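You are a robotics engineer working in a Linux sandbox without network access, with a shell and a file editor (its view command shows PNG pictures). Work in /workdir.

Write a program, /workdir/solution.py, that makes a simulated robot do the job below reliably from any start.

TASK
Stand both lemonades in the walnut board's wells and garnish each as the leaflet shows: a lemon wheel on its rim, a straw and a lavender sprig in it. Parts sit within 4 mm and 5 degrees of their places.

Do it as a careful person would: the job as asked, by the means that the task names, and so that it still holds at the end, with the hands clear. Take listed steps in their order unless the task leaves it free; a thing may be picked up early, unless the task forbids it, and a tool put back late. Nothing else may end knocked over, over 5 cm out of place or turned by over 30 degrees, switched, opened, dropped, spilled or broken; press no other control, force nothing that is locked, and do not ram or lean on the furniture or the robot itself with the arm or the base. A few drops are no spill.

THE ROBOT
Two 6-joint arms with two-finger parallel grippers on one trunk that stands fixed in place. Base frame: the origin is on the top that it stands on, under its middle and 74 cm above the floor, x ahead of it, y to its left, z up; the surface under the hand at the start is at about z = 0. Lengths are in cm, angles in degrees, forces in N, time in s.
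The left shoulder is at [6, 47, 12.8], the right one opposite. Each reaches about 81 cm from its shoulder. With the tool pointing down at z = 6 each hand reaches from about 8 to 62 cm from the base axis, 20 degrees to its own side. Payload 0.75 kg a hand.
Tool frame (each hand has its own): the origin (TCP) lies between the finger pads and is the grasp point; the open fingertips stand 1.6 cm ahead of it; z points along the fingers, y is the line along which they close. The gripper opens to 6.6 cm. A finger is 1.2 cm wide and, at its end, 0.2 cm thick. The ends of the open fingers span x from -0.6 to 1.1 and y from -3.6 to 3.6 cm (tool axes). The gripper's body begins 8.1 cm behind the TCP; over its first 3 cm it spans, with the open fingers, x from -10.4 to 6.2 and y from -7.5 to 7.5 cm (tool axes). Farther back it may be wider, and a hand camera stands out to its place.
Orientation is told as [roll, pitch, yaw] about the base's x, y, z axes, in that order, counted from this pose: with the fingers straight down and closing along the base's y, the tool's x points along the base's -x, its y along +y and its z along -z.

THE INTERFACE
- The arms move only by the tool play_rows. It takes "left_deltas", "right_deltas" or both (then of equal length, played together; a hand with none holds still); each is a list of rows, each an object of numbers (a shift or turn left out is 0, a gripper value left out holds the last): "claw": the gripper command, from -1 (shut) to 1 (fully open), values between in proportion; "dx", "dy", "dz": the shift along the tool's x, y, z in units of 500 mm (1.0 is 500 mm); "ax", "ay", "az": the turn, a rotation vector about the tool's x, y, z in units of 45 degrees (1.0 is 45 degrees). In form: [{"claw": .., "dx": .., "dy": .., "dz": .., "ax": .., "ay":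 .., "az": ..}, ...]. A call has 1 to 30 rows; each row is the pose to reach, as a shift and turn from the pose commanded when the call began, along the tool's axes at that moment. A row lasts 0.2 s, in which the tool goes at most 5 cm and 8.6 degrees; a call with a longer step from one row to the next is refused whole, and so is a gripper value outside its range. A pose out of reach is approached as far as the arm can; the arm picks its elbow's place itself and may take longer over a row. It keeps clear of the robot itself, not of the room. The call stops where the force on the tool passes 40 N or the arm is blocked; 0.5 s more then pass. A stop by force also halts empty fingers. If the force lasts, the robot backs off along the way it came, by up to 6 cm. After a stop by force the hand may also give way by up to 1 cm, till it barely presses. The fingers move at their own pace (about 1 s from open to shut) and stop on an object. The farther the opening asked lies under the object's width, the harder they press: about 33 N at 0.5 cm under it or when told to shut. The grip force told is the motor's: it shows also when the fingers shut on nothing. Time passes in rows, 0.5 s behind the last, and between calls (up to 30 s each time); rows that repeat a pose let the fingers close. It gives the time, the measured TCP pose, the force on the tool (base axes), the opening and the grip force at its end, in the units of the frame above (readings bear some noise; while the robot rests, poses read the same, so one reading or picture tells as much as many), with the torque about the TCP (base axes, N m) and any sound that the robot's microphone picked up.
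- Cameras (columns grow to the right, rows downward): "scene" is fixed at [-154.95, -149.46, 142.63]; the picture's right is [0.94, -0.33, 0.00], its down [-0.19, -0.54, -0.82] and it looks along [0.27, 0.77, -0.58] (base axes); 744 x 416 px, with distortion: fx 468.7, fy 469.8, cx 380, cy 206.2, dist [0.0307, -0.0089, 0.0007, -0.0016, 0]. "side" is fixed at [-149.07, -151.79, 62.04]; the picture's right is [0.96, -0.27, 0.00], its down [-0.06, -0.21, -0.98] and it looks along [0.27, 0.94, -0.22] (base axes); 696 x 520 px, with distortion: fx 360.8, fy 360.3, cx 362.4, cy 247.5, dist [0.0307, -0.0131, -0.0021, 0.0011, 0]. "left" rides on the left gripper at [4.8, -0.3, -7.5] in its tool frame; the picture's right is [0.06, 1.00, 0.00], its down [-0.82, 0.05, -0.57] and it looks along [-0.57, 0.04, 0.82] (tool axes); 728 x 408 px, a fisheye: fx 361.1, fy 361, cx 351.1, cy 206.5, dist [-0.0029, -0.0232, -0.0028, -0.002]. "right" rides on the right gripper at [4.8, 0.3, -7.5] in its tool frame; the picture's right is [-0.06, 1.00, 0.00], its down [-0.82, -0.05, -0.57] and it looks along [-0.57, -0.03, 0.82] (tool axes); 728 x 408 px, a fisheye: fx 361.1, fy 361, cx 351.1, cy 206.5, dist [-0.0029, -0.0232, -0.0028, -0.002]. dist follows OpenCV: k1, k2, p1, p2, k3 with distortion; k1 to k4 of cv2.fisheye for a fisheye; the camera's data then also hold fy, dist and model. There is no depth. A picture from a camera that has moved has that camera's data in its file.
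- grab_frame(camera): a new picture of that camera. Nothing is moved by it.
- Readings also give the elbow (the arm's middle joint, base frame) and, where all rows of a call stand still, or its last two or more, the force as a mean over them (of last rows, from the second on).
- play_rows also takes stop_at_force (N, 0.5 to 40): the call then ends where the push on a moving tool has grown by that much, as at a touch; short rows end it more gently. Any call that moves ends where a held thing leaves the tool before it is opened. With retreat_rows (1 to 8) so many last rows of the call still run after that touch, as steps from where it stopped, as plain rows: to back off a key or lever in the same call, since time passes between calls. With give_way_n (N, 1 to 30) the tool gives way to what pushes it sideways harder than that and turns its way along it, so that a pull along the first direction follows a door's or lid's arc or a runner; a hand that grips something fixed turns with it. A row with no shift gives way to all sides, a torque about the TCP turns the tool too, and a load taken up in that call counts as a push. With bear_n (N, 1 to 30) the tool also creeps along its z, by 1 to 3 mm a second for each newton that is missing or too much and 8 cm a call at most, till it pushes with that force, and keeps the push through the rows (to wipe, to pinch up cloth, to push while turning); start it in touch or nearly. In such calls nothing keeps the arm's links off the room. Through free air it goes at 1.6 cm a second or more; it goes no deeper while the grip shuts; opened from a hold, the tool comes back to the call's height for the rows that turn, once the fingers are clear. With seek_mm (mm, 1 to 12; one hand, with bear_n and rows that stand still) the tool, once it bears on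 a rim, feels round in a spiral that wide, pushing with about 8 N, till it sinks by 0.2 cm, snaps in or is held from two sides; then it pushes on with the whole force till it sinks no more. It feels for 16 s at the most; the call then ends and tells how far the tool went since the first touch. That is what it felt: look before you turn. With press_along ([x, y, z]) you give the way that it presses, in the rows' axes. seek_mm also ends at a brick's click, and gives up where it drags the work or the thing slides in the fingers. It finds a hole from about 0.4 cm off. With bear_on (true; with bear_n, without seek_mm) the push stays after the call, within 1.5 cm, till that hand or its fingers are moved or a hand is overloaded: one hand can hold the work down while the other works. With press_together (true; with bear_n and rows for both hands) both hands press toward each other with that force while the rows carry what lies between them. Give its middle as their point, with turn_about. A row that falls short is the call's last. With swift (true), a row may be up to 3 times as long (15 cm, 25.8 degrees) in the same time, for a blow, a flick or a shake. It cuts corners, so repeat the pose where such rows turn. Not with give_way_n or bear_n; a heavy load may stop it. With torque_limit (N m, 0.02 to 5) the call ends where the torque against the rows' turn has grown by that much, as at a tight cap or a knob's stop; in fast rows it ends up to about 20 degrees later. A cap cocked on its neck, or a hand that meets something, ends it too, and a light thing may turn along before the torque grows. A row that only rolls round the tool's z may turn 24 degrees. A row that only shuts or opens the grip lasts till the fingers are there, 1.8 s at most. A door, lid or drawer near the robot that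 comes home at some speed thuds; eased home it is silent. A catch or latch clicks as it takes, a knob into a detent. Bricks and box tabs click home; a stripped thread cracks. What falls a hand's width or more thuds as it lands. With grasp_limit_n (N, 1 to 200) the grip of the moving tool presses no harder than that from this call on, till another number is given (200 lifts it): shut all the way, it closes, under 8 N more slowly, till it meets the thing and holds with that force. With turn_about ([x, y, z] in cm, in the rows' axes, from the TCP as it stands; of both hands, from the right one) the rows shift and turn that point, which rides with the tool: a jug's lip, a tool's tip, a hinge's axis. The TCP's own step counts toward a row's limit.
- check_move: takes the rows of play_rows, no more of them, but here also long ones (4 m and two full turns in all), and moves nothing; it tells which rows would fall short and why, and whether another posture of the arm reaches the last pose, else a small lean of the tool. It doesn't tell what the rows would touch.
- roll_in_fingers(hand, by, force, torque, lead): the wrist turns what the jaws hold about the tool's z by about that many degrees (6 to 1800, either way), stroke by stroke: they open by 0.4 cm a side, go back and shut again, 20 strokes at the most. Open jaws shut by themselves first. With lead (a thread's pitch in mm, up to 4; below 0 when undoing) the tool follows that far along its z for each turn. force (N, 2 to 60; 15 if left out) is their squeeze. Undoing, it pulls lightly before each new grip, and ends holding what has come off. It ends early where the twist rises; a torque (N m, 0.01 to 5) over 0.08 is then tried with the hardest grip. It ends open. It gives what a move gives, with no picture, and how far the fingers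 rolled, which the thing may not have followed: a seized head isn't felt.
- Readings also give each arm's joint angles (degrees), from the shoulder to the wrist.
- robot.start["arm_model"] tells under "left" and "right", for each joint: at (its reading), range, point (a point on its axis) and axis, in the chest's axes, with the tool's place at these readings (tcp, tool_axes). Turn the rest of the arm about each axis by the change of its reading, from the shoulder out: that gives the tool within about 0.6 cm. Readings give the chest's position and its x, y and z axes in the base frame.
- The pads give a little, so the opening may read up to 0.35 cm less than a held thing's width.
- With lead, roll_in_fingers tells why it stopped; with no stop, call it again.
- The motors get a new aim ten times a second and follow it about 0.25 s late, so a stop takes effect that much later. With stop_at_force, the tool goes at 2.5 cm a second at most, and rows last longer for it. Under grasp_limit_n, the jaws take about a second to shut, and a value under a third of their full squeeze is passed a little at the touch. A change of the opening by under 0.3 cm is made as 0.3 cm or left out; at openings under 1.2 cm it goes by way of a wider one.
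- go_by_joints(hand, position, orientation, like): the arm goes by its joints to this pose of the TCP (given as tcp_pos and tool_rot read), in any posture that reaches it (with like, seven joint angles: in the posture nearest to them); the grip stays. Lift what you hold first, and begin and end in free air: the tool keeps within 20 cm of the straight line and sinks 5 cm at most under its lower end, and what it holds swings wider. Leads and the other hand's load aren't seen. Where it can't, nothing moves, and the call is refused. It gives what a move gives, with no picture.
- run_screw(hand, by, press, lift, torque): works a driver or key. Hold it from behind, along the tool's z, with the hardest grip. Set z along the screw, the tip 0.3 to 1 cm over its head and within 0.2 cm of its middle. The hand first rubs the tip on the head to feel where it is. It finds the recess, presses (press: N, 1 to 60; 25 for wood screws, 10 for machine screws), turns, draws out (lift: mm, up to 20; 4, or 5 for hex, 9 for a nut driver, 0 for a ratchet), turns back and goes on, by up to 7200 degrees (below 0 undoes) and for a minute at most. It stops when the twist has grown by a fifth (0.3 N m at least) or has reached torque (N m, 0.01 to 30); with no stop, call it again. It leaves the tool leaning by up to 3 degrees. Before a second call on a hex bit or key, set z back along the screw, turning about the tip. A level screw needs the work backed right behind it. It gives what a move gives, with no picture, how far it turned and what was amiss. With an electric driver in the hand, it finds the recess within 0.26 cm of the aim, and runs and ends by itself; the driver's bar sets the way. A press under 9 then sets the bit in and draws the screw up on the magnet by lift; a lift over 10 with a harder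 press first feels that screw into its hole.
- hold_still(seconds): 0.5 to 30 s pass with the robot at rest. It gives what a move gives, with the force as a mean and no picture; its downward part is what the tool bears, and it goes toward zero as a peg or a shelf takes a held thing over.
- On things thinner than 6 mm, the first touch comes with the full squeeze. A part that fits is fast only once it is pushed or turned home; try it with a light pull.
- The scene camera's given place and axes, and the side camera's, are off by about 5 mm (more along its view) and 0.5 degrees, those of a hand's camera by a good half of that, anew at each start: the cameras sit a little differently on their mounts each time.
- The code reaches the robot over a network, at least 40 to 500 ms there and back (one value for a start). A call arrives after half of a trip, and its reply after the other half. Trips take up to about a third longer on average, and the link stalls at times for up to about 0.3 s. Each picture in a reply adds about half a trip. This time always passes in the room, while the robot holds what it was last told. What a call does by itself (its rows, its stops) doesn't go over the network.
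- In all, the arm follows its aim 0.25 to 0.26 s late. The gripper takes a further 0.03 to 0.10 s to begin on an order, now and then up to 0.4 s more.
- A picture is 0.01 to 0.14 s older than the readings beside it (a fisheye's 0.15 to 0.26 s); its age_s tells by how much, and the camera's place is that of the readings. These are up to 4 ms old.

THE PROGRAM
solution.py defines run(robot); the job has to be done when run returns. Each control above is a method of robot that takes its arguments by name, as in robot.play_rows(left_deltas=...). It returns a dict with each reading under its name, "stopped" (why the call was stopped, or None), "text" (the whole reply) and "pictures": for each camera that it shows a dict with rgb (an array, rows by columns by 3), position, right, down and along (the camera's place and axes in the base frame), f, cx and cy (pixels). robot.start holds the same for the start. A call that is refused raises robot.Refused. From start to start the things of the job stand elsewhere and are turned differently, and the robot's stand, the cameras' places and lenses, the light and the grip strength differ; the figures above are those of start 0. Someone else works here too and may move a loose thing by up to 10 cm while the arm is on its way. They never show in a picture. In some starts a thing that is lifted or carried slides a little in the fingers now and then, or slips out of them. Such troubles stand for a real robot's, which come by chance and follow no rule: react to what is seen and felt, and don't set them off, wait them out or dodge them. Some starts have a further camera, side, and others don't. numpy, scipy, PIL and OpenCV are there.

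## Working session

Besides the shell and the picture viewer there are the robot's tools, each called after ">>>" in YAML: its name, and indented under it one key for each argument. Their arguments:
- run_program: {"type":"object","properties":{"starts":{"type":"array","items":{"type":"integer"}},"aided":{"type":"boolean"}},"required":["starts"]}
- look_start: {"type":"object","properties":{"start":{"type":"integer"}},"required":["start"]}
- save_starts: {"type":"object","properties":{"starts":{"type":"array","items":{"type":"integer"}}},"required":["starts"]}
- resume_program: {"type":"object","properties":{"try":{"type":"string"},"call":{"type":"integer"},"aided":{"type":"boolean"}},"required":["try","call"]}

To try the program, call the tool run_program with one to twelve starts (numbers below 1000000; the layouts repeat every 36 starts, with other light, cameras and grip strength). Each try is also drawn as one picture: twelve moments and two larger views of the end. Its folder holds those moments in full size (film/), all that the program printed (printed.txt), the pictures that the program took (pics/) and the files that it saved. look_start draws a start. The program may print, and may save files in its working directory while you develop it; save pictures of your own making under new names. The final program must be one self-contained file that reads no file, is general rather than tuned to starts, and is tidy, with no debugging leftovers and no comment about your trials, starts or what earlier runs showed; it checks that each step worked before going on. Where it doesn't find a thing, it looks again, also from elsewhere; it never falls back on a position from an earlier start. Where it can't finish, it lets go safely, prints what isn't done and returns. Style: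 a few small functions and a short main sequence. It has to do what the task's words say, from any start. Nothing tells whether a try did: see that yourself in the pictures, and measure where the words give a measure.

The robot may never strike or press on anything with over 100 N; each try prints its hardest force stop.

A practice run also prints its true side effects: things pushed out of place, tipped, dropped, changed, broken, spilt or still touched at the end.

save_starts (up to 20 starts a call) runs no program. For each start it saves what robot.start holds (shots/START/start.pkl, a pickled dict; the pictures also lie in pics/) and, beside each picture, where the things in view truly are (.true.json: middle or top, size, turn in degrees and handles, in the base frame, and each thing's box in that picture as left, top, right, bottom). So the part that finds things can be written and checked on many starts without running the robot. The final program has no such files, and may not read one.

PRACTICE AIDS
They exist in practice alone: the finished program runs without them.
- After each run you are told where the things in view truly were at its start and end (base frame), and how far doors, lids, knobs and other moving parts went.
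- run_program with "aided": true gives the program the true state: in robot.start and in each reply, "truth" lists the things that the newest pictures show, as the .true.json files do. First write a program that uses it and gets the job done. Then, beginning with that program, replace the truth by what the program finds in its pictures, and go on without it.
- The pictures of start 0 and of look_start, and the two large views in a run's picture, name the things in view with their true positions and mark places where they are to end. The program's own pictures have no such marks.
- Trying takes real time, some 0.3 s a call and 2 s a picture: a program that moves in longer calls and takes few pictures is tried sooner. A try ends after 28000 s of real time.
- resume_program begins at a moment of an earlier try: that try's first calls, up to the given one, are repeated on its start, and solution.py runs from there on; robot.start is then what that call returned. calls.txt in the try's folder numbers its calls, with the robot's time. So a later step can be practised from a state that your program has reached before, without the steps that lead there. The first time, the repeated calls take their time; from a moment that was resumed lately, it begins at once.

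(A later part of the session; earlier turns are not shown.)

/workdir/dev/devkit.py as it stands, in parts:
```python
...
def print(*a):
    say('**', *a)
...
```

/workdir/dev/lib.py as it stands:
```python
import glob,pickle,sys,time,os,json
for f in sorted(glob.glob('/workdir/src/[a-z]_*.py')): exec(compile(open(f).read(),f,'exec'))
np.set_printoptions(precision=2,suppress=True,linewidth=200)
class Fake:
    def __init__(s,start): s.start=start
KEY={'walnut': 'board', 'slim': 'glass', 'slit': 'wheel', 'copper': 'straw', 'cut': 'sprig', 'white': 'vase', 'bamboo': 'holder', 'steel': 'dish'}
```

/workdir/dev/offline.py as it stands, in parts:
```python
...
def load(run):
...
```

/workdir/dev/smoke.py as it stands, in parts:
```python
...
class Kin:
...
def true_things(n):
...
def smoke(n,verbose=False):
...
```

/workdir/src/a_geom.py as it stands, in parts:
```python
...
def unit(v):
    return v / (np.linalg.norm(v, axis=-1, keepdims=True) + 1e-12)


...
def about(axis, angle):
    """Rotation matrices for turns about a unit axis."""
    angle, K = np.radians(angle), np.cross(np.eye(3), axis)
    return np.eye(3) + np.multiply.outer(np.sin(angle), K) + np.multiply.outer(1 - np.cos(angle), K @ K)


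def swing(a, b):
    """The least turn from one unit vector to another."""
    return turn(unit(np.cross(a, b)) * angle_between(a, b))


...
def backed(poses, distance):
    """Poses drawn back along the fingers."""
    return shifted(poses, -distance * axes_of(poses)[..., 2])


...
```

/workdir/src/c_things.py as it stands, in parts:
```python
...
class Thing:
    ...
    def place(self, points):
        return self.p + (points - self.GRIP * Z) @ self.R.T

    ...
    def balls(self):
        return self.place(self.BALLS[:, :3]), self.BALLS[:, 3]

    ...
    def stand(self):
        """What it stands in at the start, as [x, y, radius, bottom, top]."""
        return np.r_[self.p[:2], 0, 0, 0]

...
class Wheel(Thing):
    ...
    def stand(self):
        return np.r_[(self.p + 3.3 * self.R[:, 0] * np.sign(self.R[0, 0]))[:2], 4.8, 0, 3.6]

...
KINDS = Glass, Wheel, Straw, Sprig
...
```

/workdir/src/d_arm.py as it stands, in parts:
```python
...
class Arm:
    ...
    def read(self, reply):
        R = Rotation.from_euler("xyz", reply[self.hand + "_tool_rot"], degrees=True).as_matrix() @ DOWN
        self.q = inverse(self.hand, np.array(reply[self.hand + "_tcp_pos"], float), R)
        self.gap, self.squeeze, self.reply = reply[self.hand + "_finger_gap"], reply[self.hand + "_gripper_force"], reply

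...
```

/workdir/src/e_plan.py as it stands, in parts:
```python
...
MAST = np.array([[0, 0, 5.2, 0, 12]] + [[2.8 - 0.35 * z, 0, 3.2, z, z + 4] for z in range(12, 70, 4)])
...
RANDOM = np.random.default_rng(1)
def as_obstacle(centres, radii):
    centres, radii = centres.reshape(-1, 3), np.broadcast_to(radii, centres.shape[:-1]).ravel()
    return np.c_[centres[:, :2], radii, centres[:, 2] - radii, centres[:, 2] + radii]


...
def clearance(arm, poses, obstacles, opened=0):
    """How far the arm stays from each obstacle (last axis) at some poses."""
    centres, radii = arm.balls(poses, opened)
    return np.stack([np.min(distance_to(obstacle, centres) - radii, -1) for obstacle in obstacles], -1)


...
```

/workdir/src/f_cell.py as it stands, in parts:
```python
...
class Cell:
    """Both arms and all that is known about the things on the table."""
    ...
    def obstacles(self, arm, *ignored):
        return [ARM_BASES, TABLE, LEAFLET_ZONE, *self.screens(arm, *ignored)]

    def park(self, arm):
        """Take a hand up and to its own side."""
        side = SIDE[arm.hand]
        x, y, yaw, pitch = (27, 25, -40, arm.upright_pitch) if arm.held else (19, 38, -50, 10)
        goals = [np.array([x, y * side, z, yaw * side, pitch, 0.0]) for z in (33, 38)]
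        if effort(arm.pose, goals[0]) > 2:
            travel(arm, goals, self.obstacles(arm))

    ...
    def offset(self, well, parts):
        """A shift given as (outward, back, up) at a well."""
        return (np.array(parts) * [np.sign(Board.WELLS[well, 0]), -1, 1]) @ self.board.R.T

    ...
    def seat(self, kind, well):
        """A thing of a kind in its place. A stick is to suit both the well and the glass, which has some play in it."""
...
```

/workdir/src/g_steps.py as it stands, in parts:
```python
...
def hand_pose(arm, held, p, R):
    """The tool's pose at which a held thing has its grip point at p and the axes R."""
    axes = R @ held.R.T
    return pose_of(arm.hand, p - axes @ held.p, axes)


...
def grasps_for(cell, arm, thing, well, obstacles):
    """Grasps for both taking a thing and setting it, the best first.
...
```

```bash
cd /workdir; cat dev/smoke.py; cat dev/mk.sh; cat dev/tol.py; ls dev; ls; ls runs 2>/dev/null | tail -30
```

```text
"""Kinematic dry run with perfect sight: tests the planning on the saved layouts."""
exec(open('/workdir/dev/lib.py').read())
import traceback
class Kin:
    class Refused(Exception): pass
    def __init__(s,start):
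        s.start=start;s.r={k:v for k,v in start.items()};s.r['text']='';s.r['stopped']=None;s.t=0;s.calls=0;s.pics=0
    def tool(s,h): return np.array(s.r[h+'_tcp_pos'],float),Rotation.from_euler('xyz',s.r[h+'_tool_rot'],degrees=True).as_matrix()@DOWN
    def check_move(s,**k): return {'text':''}
    def hold_still(s,seconds): s.t+=seconds;s.calls+=1;return dict(s.r)
    def grab_frame(s,camera):
        s.pics+=1;s.calls+=1;a=s.cell.arms[camera];p,R=s.tool(camera);A=R@a.given_mount[1]
        return dict(s.r,pictures={camera:dict(s.start['pictures'][camera],position=p+R@a.given_mount[0],right=A[:,0],down=A[:,1],along=A[:,2])})
    def play_rows(s,left_deltas=None,right_deltas=None,grasp_limit_n=None,**kw):
        h='left' if left_deltas else 'right';rows=left_deltas or right_deltas;p,R=s.tool(h);s.calls+=1;s.t+=.2*len(rows)+.5
        assert 1<=len(rows)<=30,len(rows)
        D=np.array([[r.get(k,0) for k in('dx','dy','dz','ax','ay','az')] for r in [{}]+rows]);Rs=turn(45*D[:,3:])
        st=np.linalg.norm(np.diff(50*D[:,:3],axis=0),axis=1).max();tu=np.linalg.norm(turned_by(np.swapaxes(Rs[:-1],1,2)@Rs[1:]),axis=1).max()
        assert st<=5 and tu<=8.6,(st,tu)
        if 'claw' in rows[-1]:
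            g=(rows[-1]['claw']+1)*3.3;s.r[h+'_finger_gap']=g+.2*bool(grasp_limit_n);s.r[h+"_gripper_force"]=min(grasp_limit_n or 0,20)
            return dict(s.r)
        p,R=p+R@D[-1,:3]*50,R@Rs[-1]
        q=inverse(h,p,R);e,w=forward(h,q)[2:]
        q[1]+=.02*np.linalg.norm((w-shoulder(h))[:2])*0;q0=s.cell.arms[h].q
        def droop(q):
            e,w=forward(h,q)[2:];return np.array([0,.02*np.linalg.norm((w-shoulder(h))[:2]),.017*np.linalg.norm((w-e)[:2]),0,0,0])
        # rows count from the last command
        a=s.cell.arms[h];c=a.q+FRICTION*a.slack-droop(a.q);p,R=forward(h,c)[:2]
        q=inverse(h,p+R@D[-1,:3]*50,R@Rs[-1]);q=q+droop(q+droop(q));p,R=forward(h,q)[:2]
        s.r[h+'_tcp_pos']=p;s.r[h+'_tool_rot']=Rotation.from_matrix(R@DOWN).as_euler('xyz',degrees=True)
        return dict(s.r)
Cell0=Cell
def true_things(n):
    T={}
    for c in('scene','side','left','right'):
        f=f'/workdir/shots/{n}/pics/000_{c}.true.json'
        if os.path.exists(f):
            for t in json.load(open(f))['things']: T[t['name'],tuple(t['centre'])]=t
    out=[];board=None
    for t in T.values():
        k=KEY.get(t['name'].split()[0]);c=np.array(t['centre']);R=about(Z,t['yaw'])@about(Y,t['tilt'])
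        if k=='board': board=Board(c*[1,1,0],about(Z,wrap(t['yaw'],90,180)))
        for kind,name,m in((Glass,'glass',7.5),(Wheel,'wheel',0),(Straw,'straw',10),(Sprig,'sprig',11.5)):
            if k==name: out.append(kind(c+(kind.GRIP-m)*R[:,2],R))
    return board,out
def smoke(n,verbose=False):
    G=globals();G['Cell']=Cell0;rob=Kin(pickle.load(open(f'/workdir/shots/{n}/start.pkl','rb')));cell=rob.cell=Cell(rob);board,things=true_things(n);notes=[]
    def ready(cell):
        cell.board=board;cell.stock=list(things);cell.stands=[t.stand()[None] for t in things]
        for arm in cell.arms.values(): cell.park(arm)
    def share(views,t): return [round(float(v.shows(v.pixels(t.place(t.MARKS))).mean()),1) for v in views]
    def sight(views,thing,prior): return thing
    def compare(cell,well,views,guesses,prior):
        t=guesses[0];d=[unit((v.p-t.p)*[1,1,0]) for v in views[:2]];a=angle_between(*d)
        s=f'{t.NAME[:6]} w{well} z{t.p[2]:.1f} apart {a:.0f} dist {[int(np.linalg.norm(v.p-t.p)) for v in views[:2]]} elev {[int(90-angle_between(v.p-t.p,Z)) for v in views[:2]]} {share(views[:2],t)}'
        if verbose: print('   ',s)
        elif a<35 or a>150: notes.append(s)
        return t
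    G.update(get_ready=ready,sight=sight,compare=compare,survey=lambda *a:None,plumb=lambda cell,views,stick:stick,crept=lambda held,*a:held,drift=lambda *a:(0,0),search=lambda *a:notes.append('SEARCH'),print=lambda *a,**k:__builtins__.print(*a,**k))
    t0=time.process_time()
    G['Cell']=lambda robot:cell
    try: run(rob)
    except Exception: notes.append(traceback.format_exc()[-500:])
    print(n,f'placed {len(cell.placed)} ok {sum(cell.verdicts.values())} setbacks {sum(cell.setbacks.values())} t {rob.t:.0f} calls {rob.calls} pics {rob.pics} cpu {time.process_time()-t0:.0f}',*notes,sep=' | ',flush=True)
if __name__=='__main__':
    for n in sys.argv[1:]: smoke(int(n),len(sys.argv)==2)
#!/bin/bash
# usage: mk.sh [final | lab.py try call]  -> solution.py, with the dev kit unless final
cd /workdir
if [ "$1" = final ]; then cat src/[a-z]_*.py > solution.py; else cat src/[a-z]_*.py ${1:+dev/$1} dev/devkit.py > solution.py; fi
if [ -n "$2" ]; then echo "SNAP = $(grep "^($3," runs/$2/snaps.txt | tail -1)" >> solution.py; fi
python3 -m py_compile solution.py
"""usage: tol.py < lines 'start: bx by byaw | glass x y, wheel x y yaw, straw x y, sprig x y z | (same for other well)'"""
import sys, numpy as np
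for line in sys.stdin:
    if not line.strip(): continue
    name, rest = line.split(':'); b, *wells = [np.array(p.replace(',', ' ').split(), float) for p in rest.split('|')]
    a = np.radians(b[2]); ax = np.array([np.cos(a), np.sin(a)]); out = []
    for w in wells:
        g = w[:2]; o = ax * np.sign((g - b[:2]) @ ax); back = np.array([-ax[1], ax[0]]); back *= np.sign(back[0]); c = b[:2] + 6 * o
        d = lambda p, u, v, base: np.linalg.norm(p - base - u * o - v * back)
        out.append('gl %.2f wh %.2f/%.2f %+d st %.2f/%.2f sp %.2f/%.2f z%.1f' % (d(g, 0, 0, c), d(w[2:4], 2.8, 0, g), d(w[2:4], 2.8, 0, c), (w[4] - b[2] + 90) % 180 - 90,
            d(w[5:7], -.6, .7, g), d(w[5:7], -.6, .7, c), d(w[7:9], -.6, -.7, g), d(w[7:9], -.6, -.7, c), w[9]))
    print(name, ' || '.join(out))
b5.sh
ba_fit.py
ba_lens.py
ba_match.py
bench.py
bench2.py
bench3.py
bench4.py
bench5.py
bn.sh
cache.py
data.py
devkit.py
events.py
ex_body.py
ex_fric.py
grips.py
heads.py
j.sh
jolt.py
judge.py
lab1.py
lab10.py
lab11.py
lab2.py
lab3.py
lab4.py
lab5.py
lab6.py
lab7.py
lab8.py
lab9.py
lib.py
mk.sh
mkjolt.py
mklab.py
mkrel.py
offline.py
pairs.py
peek.py
pick.py
r102.txt
r93.txt
rec.py
rel.py
sheet.py
signed.py
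smoke.py
story.py
strip.py
sub.py
t_alpha.py
t_alpha2.py
t_alpha3.py
t_body.py
t_body2.py
t_body3.py
t_body4.py
t_body5.py
t_cmp.py
t_dirs.py
t_falls.py
t_grasp.py
t_head.py
t_insp.py
t_lean.py
t_play.py
t_rel.py
t_rel2.py
t_sep.py
t_sep2.py
t_side.py
t_side2.py
t_spin.py
t_spin2.py
t_station.py
t_survey.py
t_when.py
tol.py
tools_layout.py
zoomw.py
__pycache__
dev
old
pics
runs
shots
solution.py
src
start0
108_start72
109_start72
110_start72
111_start72
112_start72
113_start72
114_start82
114_start83
114_start84
114_start85
114_start86
114_start88
114_start89
114_start90
114_start93
114_start94
114_start95
114_start96
116_start88
117_start88
118_start88
119_start88
120_start88
121_start88
122_start88
123_start88
124_start88
125_start88
126_start88
127_start88
```

```bash
cd /workdir; for n in 88 89 93; do echo == $n; cat runs/114_start$n/printed.txt | head -70 | cut -c1-150; grep -c check_move runs/114_start$n/calls.txt; grep -c "meet the robot" runs/114_start$n/calls.txt; done; sed -n 700,706p runs/114_start88/calls.txt | cut -c1-300; cat dev/t_when.py; cat dev/grips.py; cat dev/sheet.py
```

```text
== 88
the right straw is not in its place
the left straw is not in its place
the left lavender sprig is not in its place
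the left straw is not in its place
the left lemon wheel is not in its place
the left lavender sprig is not in its place
the right lavender sprig is not in its place
the right straw is not in its place
the right straw is not in its place
the left arm has no clear way to where it is needed
the right straw is not in its place
the left arm has no clear way to where it is needed
the right straw is not in its place
the left arm has no clear way to where it is needed
the right straw is not in its place
the left arm has no clear way to where it is needed
the right straw is not in its place
the right lavender sprig is not in its place
the right straw is not in its place
the right lavender sprig is not in its place
the right straw is not in its place
the right lavender sprig is not in its place
the lavender sprig has slipped out of the fingers
the right straw is not in its place
the right lavender sprig is not in its place
the lavender sprig has slipped out of the fingers
the right straw is not in its place
the right lavender sprig is not in its place
the right straw is not in its place
the right lavender sprig is not in its place
the right straw is not in its place
the right lavender sprig is not in its place
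Not done: the right straw is not seen in its place.
Not done: the right lavender sprig is not seen in its place.
437
0
== 89
the right lavender sprig is not in its place
the right straw is not in its place
the right straw is not in its place
the left straw is not in its place
the left lavender sprig is not in its place
the left straw is not in its place
the right straw is not in its place
the right lavender sprig is not in its place
the right straw is not in its place
the right straw is not in its place
the left lemon wheel is not in its place
the left lavender sprig is not in its place
the left arm has no clear way to where it is needed
the left lemon wheel is not in its place
the left lavender sprig is not in its place
the left arm has no clear way to where it is needed
the left lemon wheel is not in its place
the left lavender sprig is not in its place
the left arm has no clear way to where it is needed
the left lemon wheel is not in its place
the left lavender sprig is not in its place
the left arm has no clear way to where it is needed
the left lemon wheel is not in its place
the left lavender sprig is not in its place
the left arm has no clear way to where it is needed
the left lemon wheel is not in its place
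the left lavender sprig is not in its place
Not done: the left lemon wheel is not seen in its place.
411
0
== 93
the right lemon wheel is not in its place
the right lavender sprig is not in its place
the right straw is not in its place
the right lavender sprig is not in its place
the right straw is not in its place
the left arm has no clear way to where it is needed
the right straw is not in its place
the left arm has no clear way to where it is needed
the right straw is not in its place
the left arm has no clear way to where it is needed
the right straw is not in its place
the left arm has no clear way to where it is needed
the right straw is not in its place
the left arm has no clear way to where it is needed
the right straw is not in its place
the right lavender sprig is not in its place
the lavender sprig has slipped out of the fingers
the right straw is not in its place
the right lavender sprig is not in its place
the right straw is not in its place
the right lavender sprig is not in its place
the right straw is not in its place
the right lavender sprig is not in its place
the right straw is not in its place
the right lavender sprig is not in its place
the right straw is not in its place
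the right lavender sprig is not in its place
the right straw is not in its place
the right lavender sprig is not in its place
the right straw is not in its place
Not done: the right straw is not seen in its place.
Not done: the right lavender sprig is not seen in its place.
367
0
700 1296.6 s play_rows
701 1297.9 s hold_still
702 1298.2 s grab_frame
703 1299.1 s check_move
704 1303.3 s play_rows
705 1307.3 s play_rows
706 1308.6 s hold_still
exec(open('/workdir/dev/offline.py').read())
def seats(cell):
    for w in (0,1): cell.placed[Glass,w]=cell.seat(Glass,w); cell.verdicts[Glass,w]=True
def stick(cell,V,kind,w,ks):
    views=[V(k) for k in ks]; s=cell.seat(kind,w)
    t=compare(cell,w,views,[s]+s.slumped(cell.placed[Glass,w]),kind.LOOSE)
    M=np.array([cell.offset(w,X),cell.offset(w,Y),Z])
    return f'{kind.__name__}{w} {ks[0]}..{ks[-1]}: lean(out,back) {np.degrees(M[:2]@t.R[:,2])} foot {M@(t.place(0*Z)-cell.board.place(Board.WELLS[w]))} mid {M@(t.place(13*Z)-cell.board.place(Board.WELLS[w]))}'
def overlay(V,ks,things,half=110,gaps={}):
    ims=[]
    for k in ks:
        v=V(k);im=cv2.resize(v.picture['rgb'][...,::-1].copy(),None,fx=2,fy=2)
        for t in things:
            for q in v.pixels(t.place(np.outer(np.arange(0,t.LENGTH+.1,1),Z))): cv2.circle(im,tuple(int(x) for x in 2*q+.5),2,(0,255,0),-1)
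        c=(2*v.pixels(things[0].place(14*Z)[None])[0]).astype(int);im=cv2.copyMakeBorder(im,400,400,400,400,0);c=np.clip(c+400,2*half,np.array(im.shape[1::-1])-2*half)
        im=im[c[1]-2*half:c[1]+2*half,c[0]-2*half:c[0]+2*half][::-1,::-1];im=cv2.resize(im,(330,330),interpolation=cv2.INTER_AREA)
        cv2.putText(im,str(k),(4,16),0,0.55,(0,255,255),2);ims.append(im)
    n=4;ims+=[0*ims[0]]*(-len(ims)%n)
    cv2.imwrite('/tmp/v.png',np.vstack([np.hstack(ims[i:i+n]) for i in range(0,len(ims),n)]))
def wheel(cell,V,w,ks,guess=None):
    views=[V(k) for k in ks]; s=cell.seat(Wheel,w)
    t=compare(cell,w,views,[guess or s],Wheel.LOOSE); s=cell.seat(Wheel,w)
    M=np.array([cell.offset(w,X),cell.offset(w,Y),Z]);m=t.marks().mean(0)
    return f'Wheel{w} {ks[0]}..{ks[-1]}: off(out,back,up) {M@(t.place(m)-s.place(m))} lean {np.degrees(M[:2]@t.R[:,2])} twist {wrap(bearing(t.R[:,0])-bearing(s.R[:,0]),0,180):.1f} ok {in_place(cell,t,w)}'
def wheel_over(V,ks,t,half=70,n=6,size=240):
    ims=[]
    for k in ks:
        v=V(k);c=v.pixels(t.place(0*Z)[None])
        if not v.shows(c)[0]: continue
        im=cv2.resize(v.picture['rgb'][...,::-1].copy(),None,fx=2,fy=2)
        for q in v.pixels(t.place(2.5*ring(24)[:,[0,2,1]])): cv2.circle(im,tuple(int(x) for x in 2*q+.5),2,(0,255,0),-1)
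        h=int(np.clip(2*361*4.5/np.linalg.norm(v.p-t.p),60,300));c=(2*c[0]).astype(int)+400;im=cv2.copyMakeBorder(im,400,400,400,400,0)
        im=cv2.resize(im[c[1]-h:c[1]+h,c[0]-h:c[0]+h][::-1,::-1],(size,size),interpolation=cv2.INTER_AREA)
        cv2.putText(im,str(k)+v.arm.hand[0],(4,16),0,0.55,(0,255,255),2);ims.append(im)
    ims+=[0*ims[0]]*(-len(ims)%n)
    cv2.imwrite('/tmp/v.png',np.vstack([np.hstack(ims[i:i+n]) for i in range(0,len(ims),n)]))
import sys,glob
run=sys.argv[1]
calls=[l.split() for l in open(f'/workdir/runs/{run}/calls.txt') if l.split() and l.split()[0].isdigit()]
pics=sorted((f.split('/')[-1][:-4] for f in glob.glob(f'/workdir/runs/{run}/pics/*.png') if not f.split('/')[-1].startswith('000')),key=lambda f:int(f.split('_')[0]))
k=0;out=[];t0=0
for c in calls:
    n,t,name=int(c[0]),float(c[1]),c[3]
    if name=='grab_frame':
        out.append(f'[{n}:{pics[k] if k<len(pics) else "?"}]');k+=1
    elif name=='play_rows': out.append(f'p{t-t0:.1f}')
    elif name=='check_move': out.append('c')
    t0=t
    if n<int(sys.argv[2]): out=[]
print(k,len(pics));print(' '.join(out))
import cv2,numpy as np,glob,sys
run,a,b=sys.argv[1],int(sys.argv[2]),int(sys.argv[3])
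hand=sys.argv[4] if len(sys.argv)>4 else ''
fs=sorted((f for f in glob.glob(f'/workdir/runs/{run}/pics/*{hand}.png') if a<=int(f.split('/')[-1].split('_')[0])<=b),key=lambda f:int(f.split('/')[-1].split('_')[0]))
ims=[]
for f in fs:
    im=cv2.resize(cv2.imread(f),(728,408))[::-1,::-1].copy()
    im=cv2.resize(im[60:,130:620],None,fx=0.8,fy=0.8,interpolation=cv2.INTER_AREA)
    cv2.putText(im,f.split('/')[-1][:-4],(4,16),0,0.55,(0,255,255),2); ims.append(im)
n=4;ims+=[0*ims[0]]*(-len(ims)%n)
cv2.imwrite('/tmp/v.png',np.vstack([np.hstack(ims[i:i+n]) for i in range(0,len(ims),n)]));print(len(fs))
```

```bash
cd /workdir; for n in 82 83 84 85 86 90 94 95 96; do echo == $n; cat runs/114_start$n/printed.txt | head -30 | cut -c1-150; tail -1 runs/114_start$n/calls.txt | cut -c1-100; done; cat dev/lib.py; cat dev/devkit.py | head -80
```

```text
== 82
946 1956.0 s play_rows
== 83
972 1591.4 s play_rows
== 84
968 1700.9 s play_rows
== 85
963 1611.2 s play_rows
== 86
the right lavender sprig is not in its place
1112 1917.4 s play_rows
== 90
968 1799.2 s play_rows
== 94
the straw is not where it was
979 1551.2 s play_rows
== 95
965 1581.0 s play_rows
== 96
the left lavender sprig is not in its place
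1089 1820.4 s play_rows
import glob,pickle,sys,time,os,json
for f in sorted(glob.glob('/workdir/src/[a-z]_*.py')): exec(compile(open(f).read(),f,'exec'))
np.set_printoptions(precision=2,suppress=True,linewidth=200)
class Fake:
    def __init__(s,start): s.start=start
KEY={'walnut': 'board', 'slim': 'glass', 'slit': 'wheel', 'copper': 'straw', 'cut': 'sprig', 'white': 'vase', 'bamboo': 'holder', 'steel': 'dish'}


# ======== development only
import pickle, time, traceback, io, builtins
np.set_printoptions(precision=2, suppress=True, linewidth=200)
OUT, REC, PICS, CTX, LIMIT = [], [], [], {'t': 0}, 2300
KEY = {'walnut': 'Board', 'slim': 'Glass', 'slit': 'Wheel', 'copper': 'Straw', 'cut': 'Sprig', 'white': 'vase', 'bamboo': 'holder', 'steel': 'dish'}
MID = dict(Board=.85, Glass=7.5, Wheel=0, Straw=10, Sprig=11.5)
def say(*a):
    s = io.StringIO(); builtins.print(*a, file=s); OUT.append('%4d %5.0f p%-3d ' % (CTX.get('n', 0), CTX.get('t', 0), len(PICS)) + s.getvalue().rstrip())
    open('out.txt', 'a').write(OUT[-1] + '\n')
def print(*a):
    say('**', *a)
class Spy:
    def __init__(s, robot): s.robot, s.start, s.Refused = robot, robot.start, robot.Refused
    def __getattr__(s, name):
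        def call(**kw):
            r = getattr(s.robot, name)(**kw); CTX['n'] = CTX.get('n', 0) + 1
            if 'time_s' in r: CTX['t'] = r['time_s']
            if CTX['t'] > LIMIT: raise RuntimeError('time cap')
            if name == 'grab_frame':
                pic = r['pictures'][kw['camera']]; pic['k'], pic['hand'] = len(PICS), kw['camera']
                PICS.append(dict({k: v for k, v in pic.items() if k != 'rgb'}, truth=r.get('truth'), call=CTX['n']))
                for t in r.get('truth') or []:
                    if 'board' in t['name']: CTX['board'] = t
            odd = {k: v for k, v in r.items() if v and ('reach' in k or 'sound' in k or 'short' in k or k == 'stopped' or 'heard' in k or 'micro' in k)}
            if odd and (name != 'check_move' or 'meet the' in r['text']): say('!!', name, str(list(odd.values()))[-130:] if name != 'check_move' else '')
            return r
        return call
def gauge():
    b, t = CTX['cell'].board, CTX.get('board')
    if b is None or t is None: return None
    a = wrap(bearing(b.R[:, 0]) - t['yaw'], 0, 180); R = about(Z, a)
    return a, R, np.r_[b.p[:2], 0] - R @ np.r_[t['centre'][:2], 0]
def vs_truth(thing, views, g=None):
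    name = type(thing).__name__; m = thing.place(MID[name] * Z); g = g or gauge()
    tilt = angle_between(thing.R[:, 2], Z)
    T = [t for v in sorted(views, key=lambda v: -v.picture.get('k', -1))[:3] for t in (PICS[v.picture['k']]['truth'] or []) if KEY.get(t['name'].split()[0]) == name]
    s = f'{name} at {m} tilt {tilt:.2f}' + (' yaw %.1f' % wrap(bearing(thing.R[:, 0]), 90, 180) if name == 'Wheel' else '')
    if not T or not g: return s
    t = min(T, key=lambda t: np.linalg.norm(g[1] @ t['centre'] + g[2] - m).round(0))
    return s + f" | err {m - g[1] @ t['centre'] - g[2]} true tilt {t['tilt']}" + (' yawerr %.1f' % wrap(bearing(thing.R[:, 0]) - t['yaw'] - g[0], 0, 180) if name == 'Wheel' else '')
def _vd(v): return dict(k=v.picture.get('k'), tool=v.tool, p=v.p, R=v.R, gap=v.gap)
def _td(t): return type(t).__name__, t.p, t.R
_measure = measure
def measure(views, things, spreads, *a):
    fit = _measure(views, things, spreads, *a); CTX['fit'] = fit
    if CTX.get('tag'):
        CTX['last'] = dict(tag=CTX['tag'], call=CTX.get('n'), views=[_vd(v) for v in views], things=[_td(t) for t in things], spreads=spreads, reaches=a, gauge=gauge(), out=[_td(t) for t in fit.things])
    return fit
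def _spied(name, f, before=None, after=None):
    def g(*a, **k):
        old = CTX.get('tag'); CTX['tag'] = name
        if before: before(*a, **k)
        r = None
        try:
            r = f(*a, **k); return r
        finally:
            if after: after(r, *a, **k)
            CTX['tag'] = old
    return g
def _report(name):
    def after(r, *a, **k):
        fit = CTX['fit']; REC.append(CTX['last']); n = len(fit.views)
        sd = np.sqrt(np.diag(fit.covariance))[6 * n:6 * n + 6]
        say(f'  {name} #{len(REC) - 1}', vs_truth(fit.things[0], fit.views), '| q', ' '.join('/'.join('%d:%d' % x for x in zip(h, s)) for h, s in zip(fit.hits.T, fit.shown.T)), 'sd %.2f %.2f' % (sd[:3].max(), sd[3:5].max()))
    return after
def _state(a): return f"{a.hand} {a.pose} F {a.reply[a.hand + '_ft_force']} gap {a.gap}"
def _stock(r, cell, *a, **k):
    for t in cell.stock:
        say('  stock', vs_truth(t, [SimpleNamespace(picture=p) for p in PICS if any(KEY.get(x['name'].split()[0]) == type(t).__name__ for x in p['truth'] or [])][-3:]))
    CTX['ready'] = dict(call=CTX.get('n'), board=_td(cell.board), stock=[_td(t) for t in cell.stock], cal={h: (a.calibration, a.mount, a.given_mount) for h, a in cell.arms.items()})
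sight = _spied('sight', sight, after=_report('sight'))
compare = _spied('compare', compare, after=_report('compare'))
get_ready = _spied('ready', get_ready, after=_stock)
advance = _spied("advance", advance, before=lambda cell, kind, well: (snap(cell), say("ADVANCE", kind.__name__, well, {k.__name__[:3] + str(w): int(v) for (k, w), v in cell.verdicts.items() if not v})))
for _n in ('pick', 'place', 'put_back', 'inspect', 'search', 'find_board', 'survey', 'recover'):
    globals()[_n] = _spied(_n, globals()[_n], before=lambda *a, _n=_n, **k: say(' ' + _n.upper()))
def _plumb(r, cell, views, stick):
    fit = CTX['fit']; REC.append(dict(CTX['last'], raw=[_vd(v) for v in views], own=[_vd(v.companion) for v in views], stick=_td(stick), board=_td(cell.board), lags=[v.lag for v in views])); sd = np.sqrt(np.diag(fit.covariance))[6 * len(fit.views) + 2:][:3]
```

```bash
cd /workdir; python3 dev/grips.py 114_start89 1150 | cut -c1-5000; python3 dev/sheet.py 114_start89 1826 1935 left
```

```text
605 605
[1151:1220_left] [1153:1223_right] p4.0 c p3.1 [1158:1228_left] [1160:1230_right] c p6.0 [1164:1234_left] [1166:1236_right] p2.5 c p3.8 [1171:1241_left] p2.9 p1.6 [1175:1245_left] p2.3 [1178:1248_left] p2.3 p3.0 p6.7 c p4.6 p4.5 p2.2 c p4.6 p4.4 [1190:1260_right] [1192:1262_left] c p5.8 p5.7 [1197:1267_right] [1199:1269_left] c p5.3 [1203:1273_right] [1205:1275_left] c p3.6 [1209:1279_right] [1211:1281_left] c p4.0 [1215:1286_right] [1217:1288_left] c p5.5 p5.3 [1222:1293_right] [1224:1295_left] c p4.8 p4.6 p4.0 p2.6 p6.2 p3.5 p3.6 p3.6 p3.4 p3.5 [1237:1308_left] p5.2 p3.6 p2.2 c p4.2 [1244:1315_left] [1246:1317_right] c p5.3 [1250:1321_left] [1252:1323_right] c p4.2 p4.2 [1257:1328_left] [1259:1330_right] [1261:1332_right] c p3.6 c p5.8 p2.1 p1.6 c p3.7 [1271:1342_left] [1273:1345_right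] c p4.5 p4.4 [1278:1350_left] [1280:1352_right] c p3.0 [1284:1356_left] [1286:1358_right] c p3.0 [1290:1362_left] [1292:1364_right] c p6.6 p6.5 [1297:1369_left] [1299:1371_right] c p5.6 p5.5 p5.4 [1305:1377_left] [1307:1379_right] c p6.1 p3.8 p2.6 p1.8 p1.6 p6.3 p2.8 p3.0 p3.0 [1319:1391_right] p2.2 [1322:1394_right] p3.0 [1325:1397_right] p4.9 p3.5 p2.2 c p3.4 [1332:1404_left] c p5.5 [1336:1409_left] c p5.2 p5.2 [1341:1414_left] [1343:1416_right] c p3.1 [1347:1420_right] c p6.4 [1351:1424_right] c p4.9 [1355:1428_right] [1357:1430_left] c p2.3 [1361:1434_right] c p4.0 [1365:1438_right] c p4.4 p4.2 [1370:1443_right] c p4.6 p4.6 [1375:1448_right] c p5.2 [1379:1452_right] c p4.2 [1383:1456_right] [1385:1458_left] c p4.4 c p6.0 p2.0 c p3.2 [1394:1467_left] c p4.3 p4.3 [1399:1472_left] p2.5 c p4.3 p4.1 [1405:1479_left] p2.7 [1408:1482_left] p2.4 [1411:1485_left] p2.3 p3.0 p6.7 c p3.9 [1418:1492_right] [1420:1494_left] c p5.6 [1424:1498_right] [1426:1500_left] c p5.2 [1430:1504_right] [1432:1506_left] [1434:1508_left] c p2.1 [1438:1512_right] [1440:1514_left] c p5.4 [1444:1518_right] [1446:1520_left] c p4.9 p4.8 [1451:1525_right] [1453:1527_left] c p5.3 p1.8 c p3.3 [1460:1534_right] [1462:1536_left] c p5.6 [1466:1540_right] [1468:1542_left] p2.5 c p4.5 [1473:1547_right] p2.7 [1476:1550_right] p2.5 [1479:1553_right] p2.4 p3.3 p6.8 c p5.1 p2.2 p1.6 c p4.4 p4.5 [1491:1566_left] [1493:1568_right] c p5.0 p4.8 [1498:1573_left] [1500:1575_right] c p2.5 [1504:1579_left] [1506:1581_right] c p4.8 [1510:1585_left] [1512:1587_right] c p4.6 [1516:1591_left] [1518:1593_right] c p3.8 [1522:1597_left] [1524:1599_right] c p5.4 p3.8 p2.7 p1.6 p1.6 p6.3 p2.6 p2.9 [1535:1610_right] p5.3 p3.6 p2.4 c p4.6 [1542:1617_right] [1544:1619_left] c p4.2 p4.1 [1549:1624_right] [1551:1626_left] c p6.7 [1555:1630_right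] [1557:1632_left] [1559:1634_left] c p4.7 p4.6 c p5.9 p2.2 c p6.2 [1569:1645_right] [1571:1647_left] c p5.6 [1575:1651_right] [1577:1653_left] c p2.6 [1581:1657_right] [1583:1659_left] c p4.2 [1587:1663_right] [1589:1665_left] c p6.1 [1593:1669_right] [1595:1671_left] c p4.3 [1599:1675_right] [1601:1677_left] c p4.4 p4.0 p2.6 p1.5 p6.1 p3.4 p3.4 [1611:1687_left] p2.1 [1614:1690_left] p2.8 [1617:1693_left] p3.1 [1620:1696_left] p3.9 p3.5 p3.4 [1625:1701_left] p2.3 [1628:1704_left] p2.9 [1631:1707_left] p4.9 p3.4 p2.3 c p4.2 [1638:1714_right] c p6.9 [1642:1718_right] c p5.8 [1646:1722_right] [1648:1725_left] c p4.6 [1652:1729_left] c p4.9 [1656:1733_left] c p3.4 [1660:1737_left] [1662:1739_right] c p4.0 [1666:1743_left] c p4.8 p4.8 [1671:1748_left] c p4.2 p4.3 [1676:1753_left] [1678:1755_right] c p5.5 [1682:1759_left] c p4.6 [1686:1763_left] c p5.8 [1690:1767_left] c p3.8 c p3.4 p2.0 c p4.9 [1699:1776_right] c p5.2 [1703:1780_right] p2.5 c p4.1 [1708:1785_right] p2.7 [1711:1788_right] p2.3 [1714:1791_right] p2.2 p1.9 p2.8 p6.8 c p5.4 [1722:1799_left] [1724:1801_right] c p5.8 [1728:1805_left] [1730:1807_right] c p3.6 [1734:1812_left] [1736:1814_right] [1738:1816_right] c p4.0 [1742:1820_left] [1744:1822_right] c p6.2 [1748:1826_left] [1750:1828_right] c p3.4 [1754:1832_left] [1756:1834_right] c p6.6 p1.9 c p5.4 [1763:1841_left] [1765:1843_right] c p3.8 [1769:1847_left] [1771:1849_right] p2.7 c p4.8 p4.6 [1777:1855_left] p2.7 p1.6 [1781:1859_left] p2.3 [1784:1862_left] p2.3 p1.6 p1.6 p1.6 p3.1 p6.7 c p5.1 p2.2 c p4.2 p4.2 [1798:1876_right] [1800:1878_left] c p7.0 [1804:1882_right] [1806:1884_left] c p3.5 [1810:1888_right] [1812:1890_left] c p3.2 [1816:1894_right] [1818:1896_left] c p4.3 [1822:1900_right] [1824:1902_left] c p2.7 [1828:1906_right] [1830:1908_left] c p4.6 p3.8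 p2.7 p6.2 p3.5 p3.4 [1839:1918_left] p5.1 p3.6 p2.2 c p3.8 [1846:1925_left] [1848:1927_right] c p5.6 [1852:1931_left] [1854:1933_right] c p3.6 [1858:1937_left] [1860:1939_right] [1862:1941_right] c p1.9 [1866:1945_left] [1868:1947_right] c p5.0 [1872:1951_left] [1874:1953_right] c p6.2 [1878:1957_left] [1880:1959_right] p4.1 c p5.6 [1885:1964_left] [1887:1966_right] c p4.6 [1891:1970_left] [1893:1972_right] p2.5 c p3.5 [1898:1977_left] p2.8 [1901:1980_left] p2.4 [1904:1983_left] p2.4 p1.6 p3.2 p6.7 c p6.0 p2.0 p1.7 c p4.7 p4.4 [1917:1996_right] [1919:1998_left] c p6.8 [1923:2002_
16
```

View /tmp/v.png

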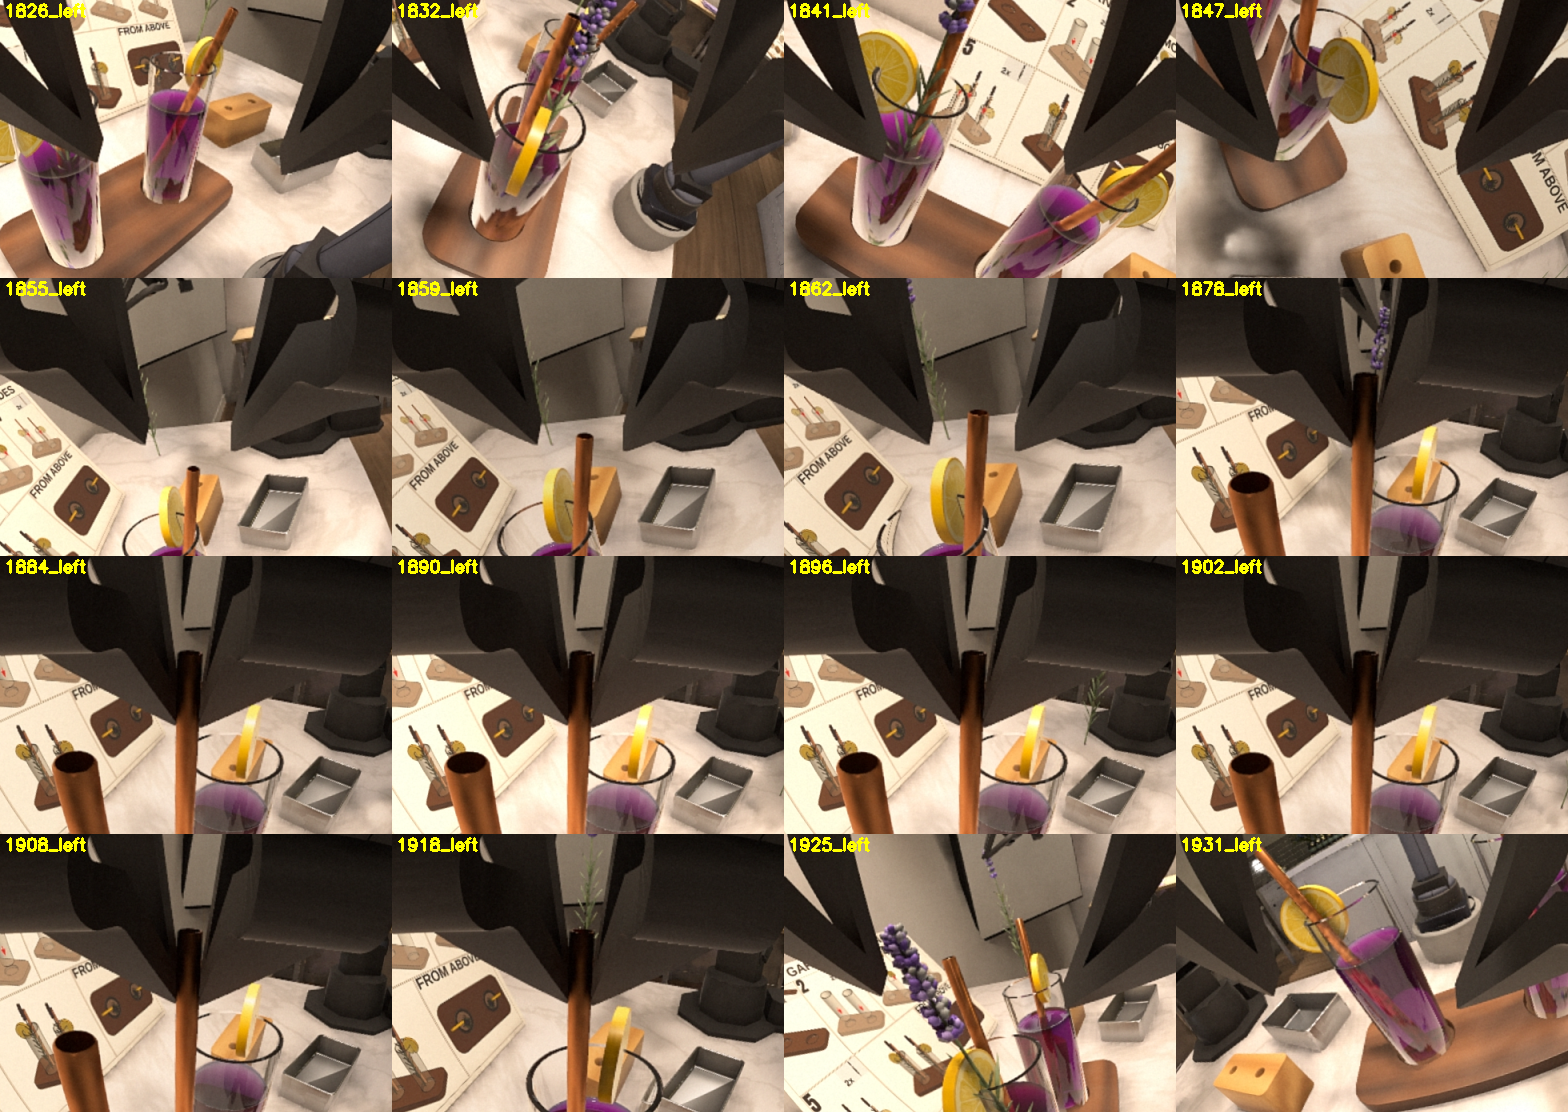

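```bash
cd /workdir; cat > dev/t_repick.py <<'EOF'
exec(open('/workdir/dev/smoke.py').read().split("if __name__")[0])
def setup(n):
    rob=Kin(pickle.load(open(f'/workdir/shots/{n}/start.pkl','rb')));cell=rob.cell=Cell(rob);board,things=true_things(n)
    cell.board=board;cell.stands=[t.stand()[None] for t in things]
    for kind in KINDS:
        for w in (0,1): cell.placed[kind,w]=cell.seat(kind,w);cell.verdicts[kind,w]=True
    for arm in cell.arms.values(): cell.park(arm)
    return cell
def lying(cell,kind,w,phi):
    s=cell.seat(kind,w);foot=s.place(0*Z);g=cell.placed[Glass,w]
    axis=unit(g.place(15*Z)+cell.offset(w,(2.35*np.sin(np.radians(phi)),2.35*np.cos(np.radians(phi)),0))-foot)
    return kind(foot+kind.GRIP*axis,swing(s.R[:,2],axis)@s.R@about(Z,RANDOM.uniform(0,90)))
def rate(cell,arm,kind,w,phi):
    keep=dict(cell.placed);t=cell.placed[kind,w]=lying(cell,kind,w,phi)
    if kind is Straw: del cell.placed[Sprig,w]
    gs=grasps_for(cell,arm,t,w,cell.obstacles(arm,t));out=(99,-9,-9)
    if gs:
        g=gs[0];pose=hand_pose(arm,g.met,t.p,g.turned.R);sw=np.array([backed(pose,b) for b in (0,2,5,9)])
        others=[as_obstacle(*x.balls()) for (k,at),x in cell.placed.items() if at!=w]
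        out=g.cost,clearance(arm,sw,others,3).min(),clearance(arm,sw,[MAST],3).min()
    cell.placed=keep
    return out
if __name__=='__main__':
  for n in map(int,sys.argv[1:]):
    cell=setup(n);row=[]
    for kind in (Straw,Sprig):
        for w in (0,1):
            for h in ('left','right'):
                r=np.array([rate(cell,cell.arms[h],kind,w,phi) for phi in ((0,70,140,220,290) if kind is Straw else (-70,-30,30,70))])
                row.append('%s%d%s %3.0f/%3.0f %4.1f %4.1f'%(kind.__name__[:2],w,h[0],np.median(r[:,0]),r[:,0].max(),r[:,1].min(),r[:,2].min()))
    print('%2d'%n,cell.board.p[:2].round(0),' | '.join(row),flush=True)
EOF
time (python3 dev/t_repick.py 16 17 21 0 1 2 3 4 > /tmp/a.txt & python3 dev/t_repick.py 5 6 7 8 9 10 11 12 > /tmp/b.txt; wait); cat /tmp/a.txt /tmp/b.txt
```

```text
16 [18.  0.] St0l   1/  3  4.0  4.0 | St0r  14/ 18  1.7  2.2 | St1l  12/ 99 -9.0 -9.0 | St1r   1/  3  4.0  4.0 | Sp0l   6/  7  4.0  4.0 | Sp0r  24/ 99 -9.0 -9.0 | Sp1l  17/ 99 -9.0 -9.0 | Sp1r   7/  8  4.0  4.0
17 [18.  3.] St0l   1/  3  4.0  4.0 | St0r  17/ 99 -9.0 -9.0 | St1l  13/ 14  1.8  3.1 | St1r   1/  3  4.0  4.0 | Sp0l   6/  8  4.0  4.0 | Sp0r  62/ 99 -9.0 -9.0 | Sp1l  19/ 20  1.1  4.0 | Sp1r   8/  9  4.0  4.0
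21 [17. -1.] St0l   1/  3  4.0  4.0 | St0r  14/ 18  1.5  3.0 | St1l  18/ 99 -9.0 -9.0 | St1r   1/  3  4.0  4.0 | Sp0l   7/  7  4.0  4.0 | Sp0r  23/ 39  2.1  4.0 | Sp1l  26/ 99 -9.0 -9.0 | Sp1r   7/  7  4.0  4.0
 0 [20. -0.] St0l   1/  3  4.0  4.0 | St0r  13/ 99 -9.0 -9.0 | St1l  17/ 99 -9.0 -9.0 | St1r   1/  3  4.0  4.0 | Sp0l   6/  7  4.0  4.0 | Sp0r  22/ 31  1.7  4.0 | Sp1l  22/ 99 -9.0 -9.0 | Sp1r   7/  8  4.0  4.0
 1 [16. -7.] St0l   1/  3  4.0  4.0 | St0r  11/ 12  2.8  4.0 | St1l  99/ 99 -9.0 -9.0 | St1r   1/  3  4.0  4.0 | Sp0l  13/ 13  4.0  4.0 | Sp0r  12/ 14  1.8  4.0 | Sp1l  99/ 99 -9.0 -9.0 | Sp1r   6/  6  4.0  4.0
 2 [17. -1.] St0l   1/  3  4.0  4.0 | St0r  12/ 99 -9.0 -9.0 | St1l  14/ 99 -9.0 -9.0 | St1r   1/  3  4.0  4.0 | Sp0l   8/  9  4.0  4.0 | Sp0r  20/ 32  2.7  4.0 | Sp1l  62/ 99 -9.0 -9.0 | Sp1r   7/  7  4.0  4.0
 3 [18.  4.] St0l   1/  3  4.0  4.0 | St0r  21/ 99 -9.0 -9.0 | St1l  12/ 16  2.8  3.0 | St1r   1/  3  4.0  4.0 | Sp0l   6/  6  4.0  4.0 | Sp0r  99/ 99 -9.0 -9.0 | Sp1l  13/ 16  3.1  2.6 | Sp1r  10/ 12  4.0  3.5
 4 [16.  3.] St0l   1/  3  4.0  4.0 | St0r  15/ 20  1.1  4.0 | St1l  12/ 16  3.1  2.8 | St1r   1/  3  4.0  4.0 | Sp0l   6/  7  4.0  4.0 | Sp0r  99/ 99 -9.0 -9.0 | Sp1l  18/ 21  1.4  4.0 | Sp1r  15/ 15  4.0  4.0
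 5 [19. -2.] St0l   1/  3  4.0  4.0 | St0r  12/ 15  2.7  3.2 | St1l  13/ 20  1.5  2.3 | St1r   1/  3  4.0  4.0 | Sp0l  10/ 13  4.0  4.0 | Sp0r  12/ 13  1.4  4.0 | Sp1l  99/ 99 -9.0 -9.0 | Sp1r   6/  7  4.0  4.0
 6 [16.  2.] St0l   1/  3  4.0  4.0 | St0r  17/ 99 -9.0 -9.0 | St1l  12/ 16  2.0  2.4 | St1r   1/  3  4.0  4.0 | Sp0l   6/  7  4.0  4.0 | Sp0r  66/ 99 -9.0 -9.0 | Sp1l  17/ 23  2.2  4.0 | Sp1r   8/  9  4.0  4.0
 7 [16.  2.] St0l   1/  3  4.0  4.0 | St0r  14/ 99 -9.0 -9.0 | St1l  10/ 11  2.2  4.0 | St1r   1/  3  4.0  4.0 | Sp0l   9/ 10  4.0  4.0 | Sp0r  59/ 99 -9.0 -9.0 | Sp1l  64/ 99 -9.0 -9.0 | Sp1r   6/  6  4.0  4.0
 8 [24.  0.] St0l   1/  3  4.0  4.0 | St0r   8/ 10  2.7  3.0 | St1l  13/ 15  2.2  2.4 | St1r   1/  3  4.0  4.0 | Sp0l  10/ 10  4.0  4.0 | Sp0r  59/ 99 -9.0 -9.0 | Sp1l  99/ 99 -9.0 -9.0 | Sp1r   6/  6  4.0  4.0
 9 [17. -1.] St0l   1/  3  4.0  4.0 | St0r  12/ 14  2.4  4.0 | St1l  13/ 99 -9.0 -9.0 | St1r   1/  3  4.0  4.0 | Sp0l   7/  7  4.0  4.0 | Sp0r  26/ 99 -9.0 -9.0 | Sp1l  29/ 99 -9.0 -9.0 | Sp1r   8/  9  4.0  4.0
10 [16.  1.] St0l   1/  3  4.0  4.0 | St0r   8/ 11  1.6  3.0 | St1l  12/ 15  2.9  3.5 | St1r   1/  4  4.0  4.0 | Sp0l   5/  6  4.0  4.0 | Sp0r  99/ 99 -9.0 -9.0 | Sp1l  21/ 31  1.1  4.0 | Sp1r  15/ 16  4.0  4.0
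11 [20.  0.] St0l   1/  3  4.0  4.0 | St0r  14/ 99 -9.0 -9.0 | St1l  15/ 99 -9.0 -9.0 | St1r   1/  3  4.0  4.0 | Sp0l   7/  7  4.0  4.0 | Sp0r  27/ 99 -9.0 -9.0 | Sp1l  20/ 99 -9.0 -9.0 | Sp1r   7/  8  4.0  4.0
12 [17.  2.] St0l   1/  3  4.0  4.0 | St0r  17/ 99 -9.0 -9.0 | St1l  13/ 18  2.0  2.7 | St1r   1/  3  4.0  4.0 | Sp0l   6/  7  4.0  4.0 | Sp0r  63/ 99 -9.0 -9.0 | Sp1l  22/ 31  0.9  4.0 | Sp1r   7/  8  4.0  4.0
real	0m28.273s
user	0m53.712s
sys	0m0.968s
```

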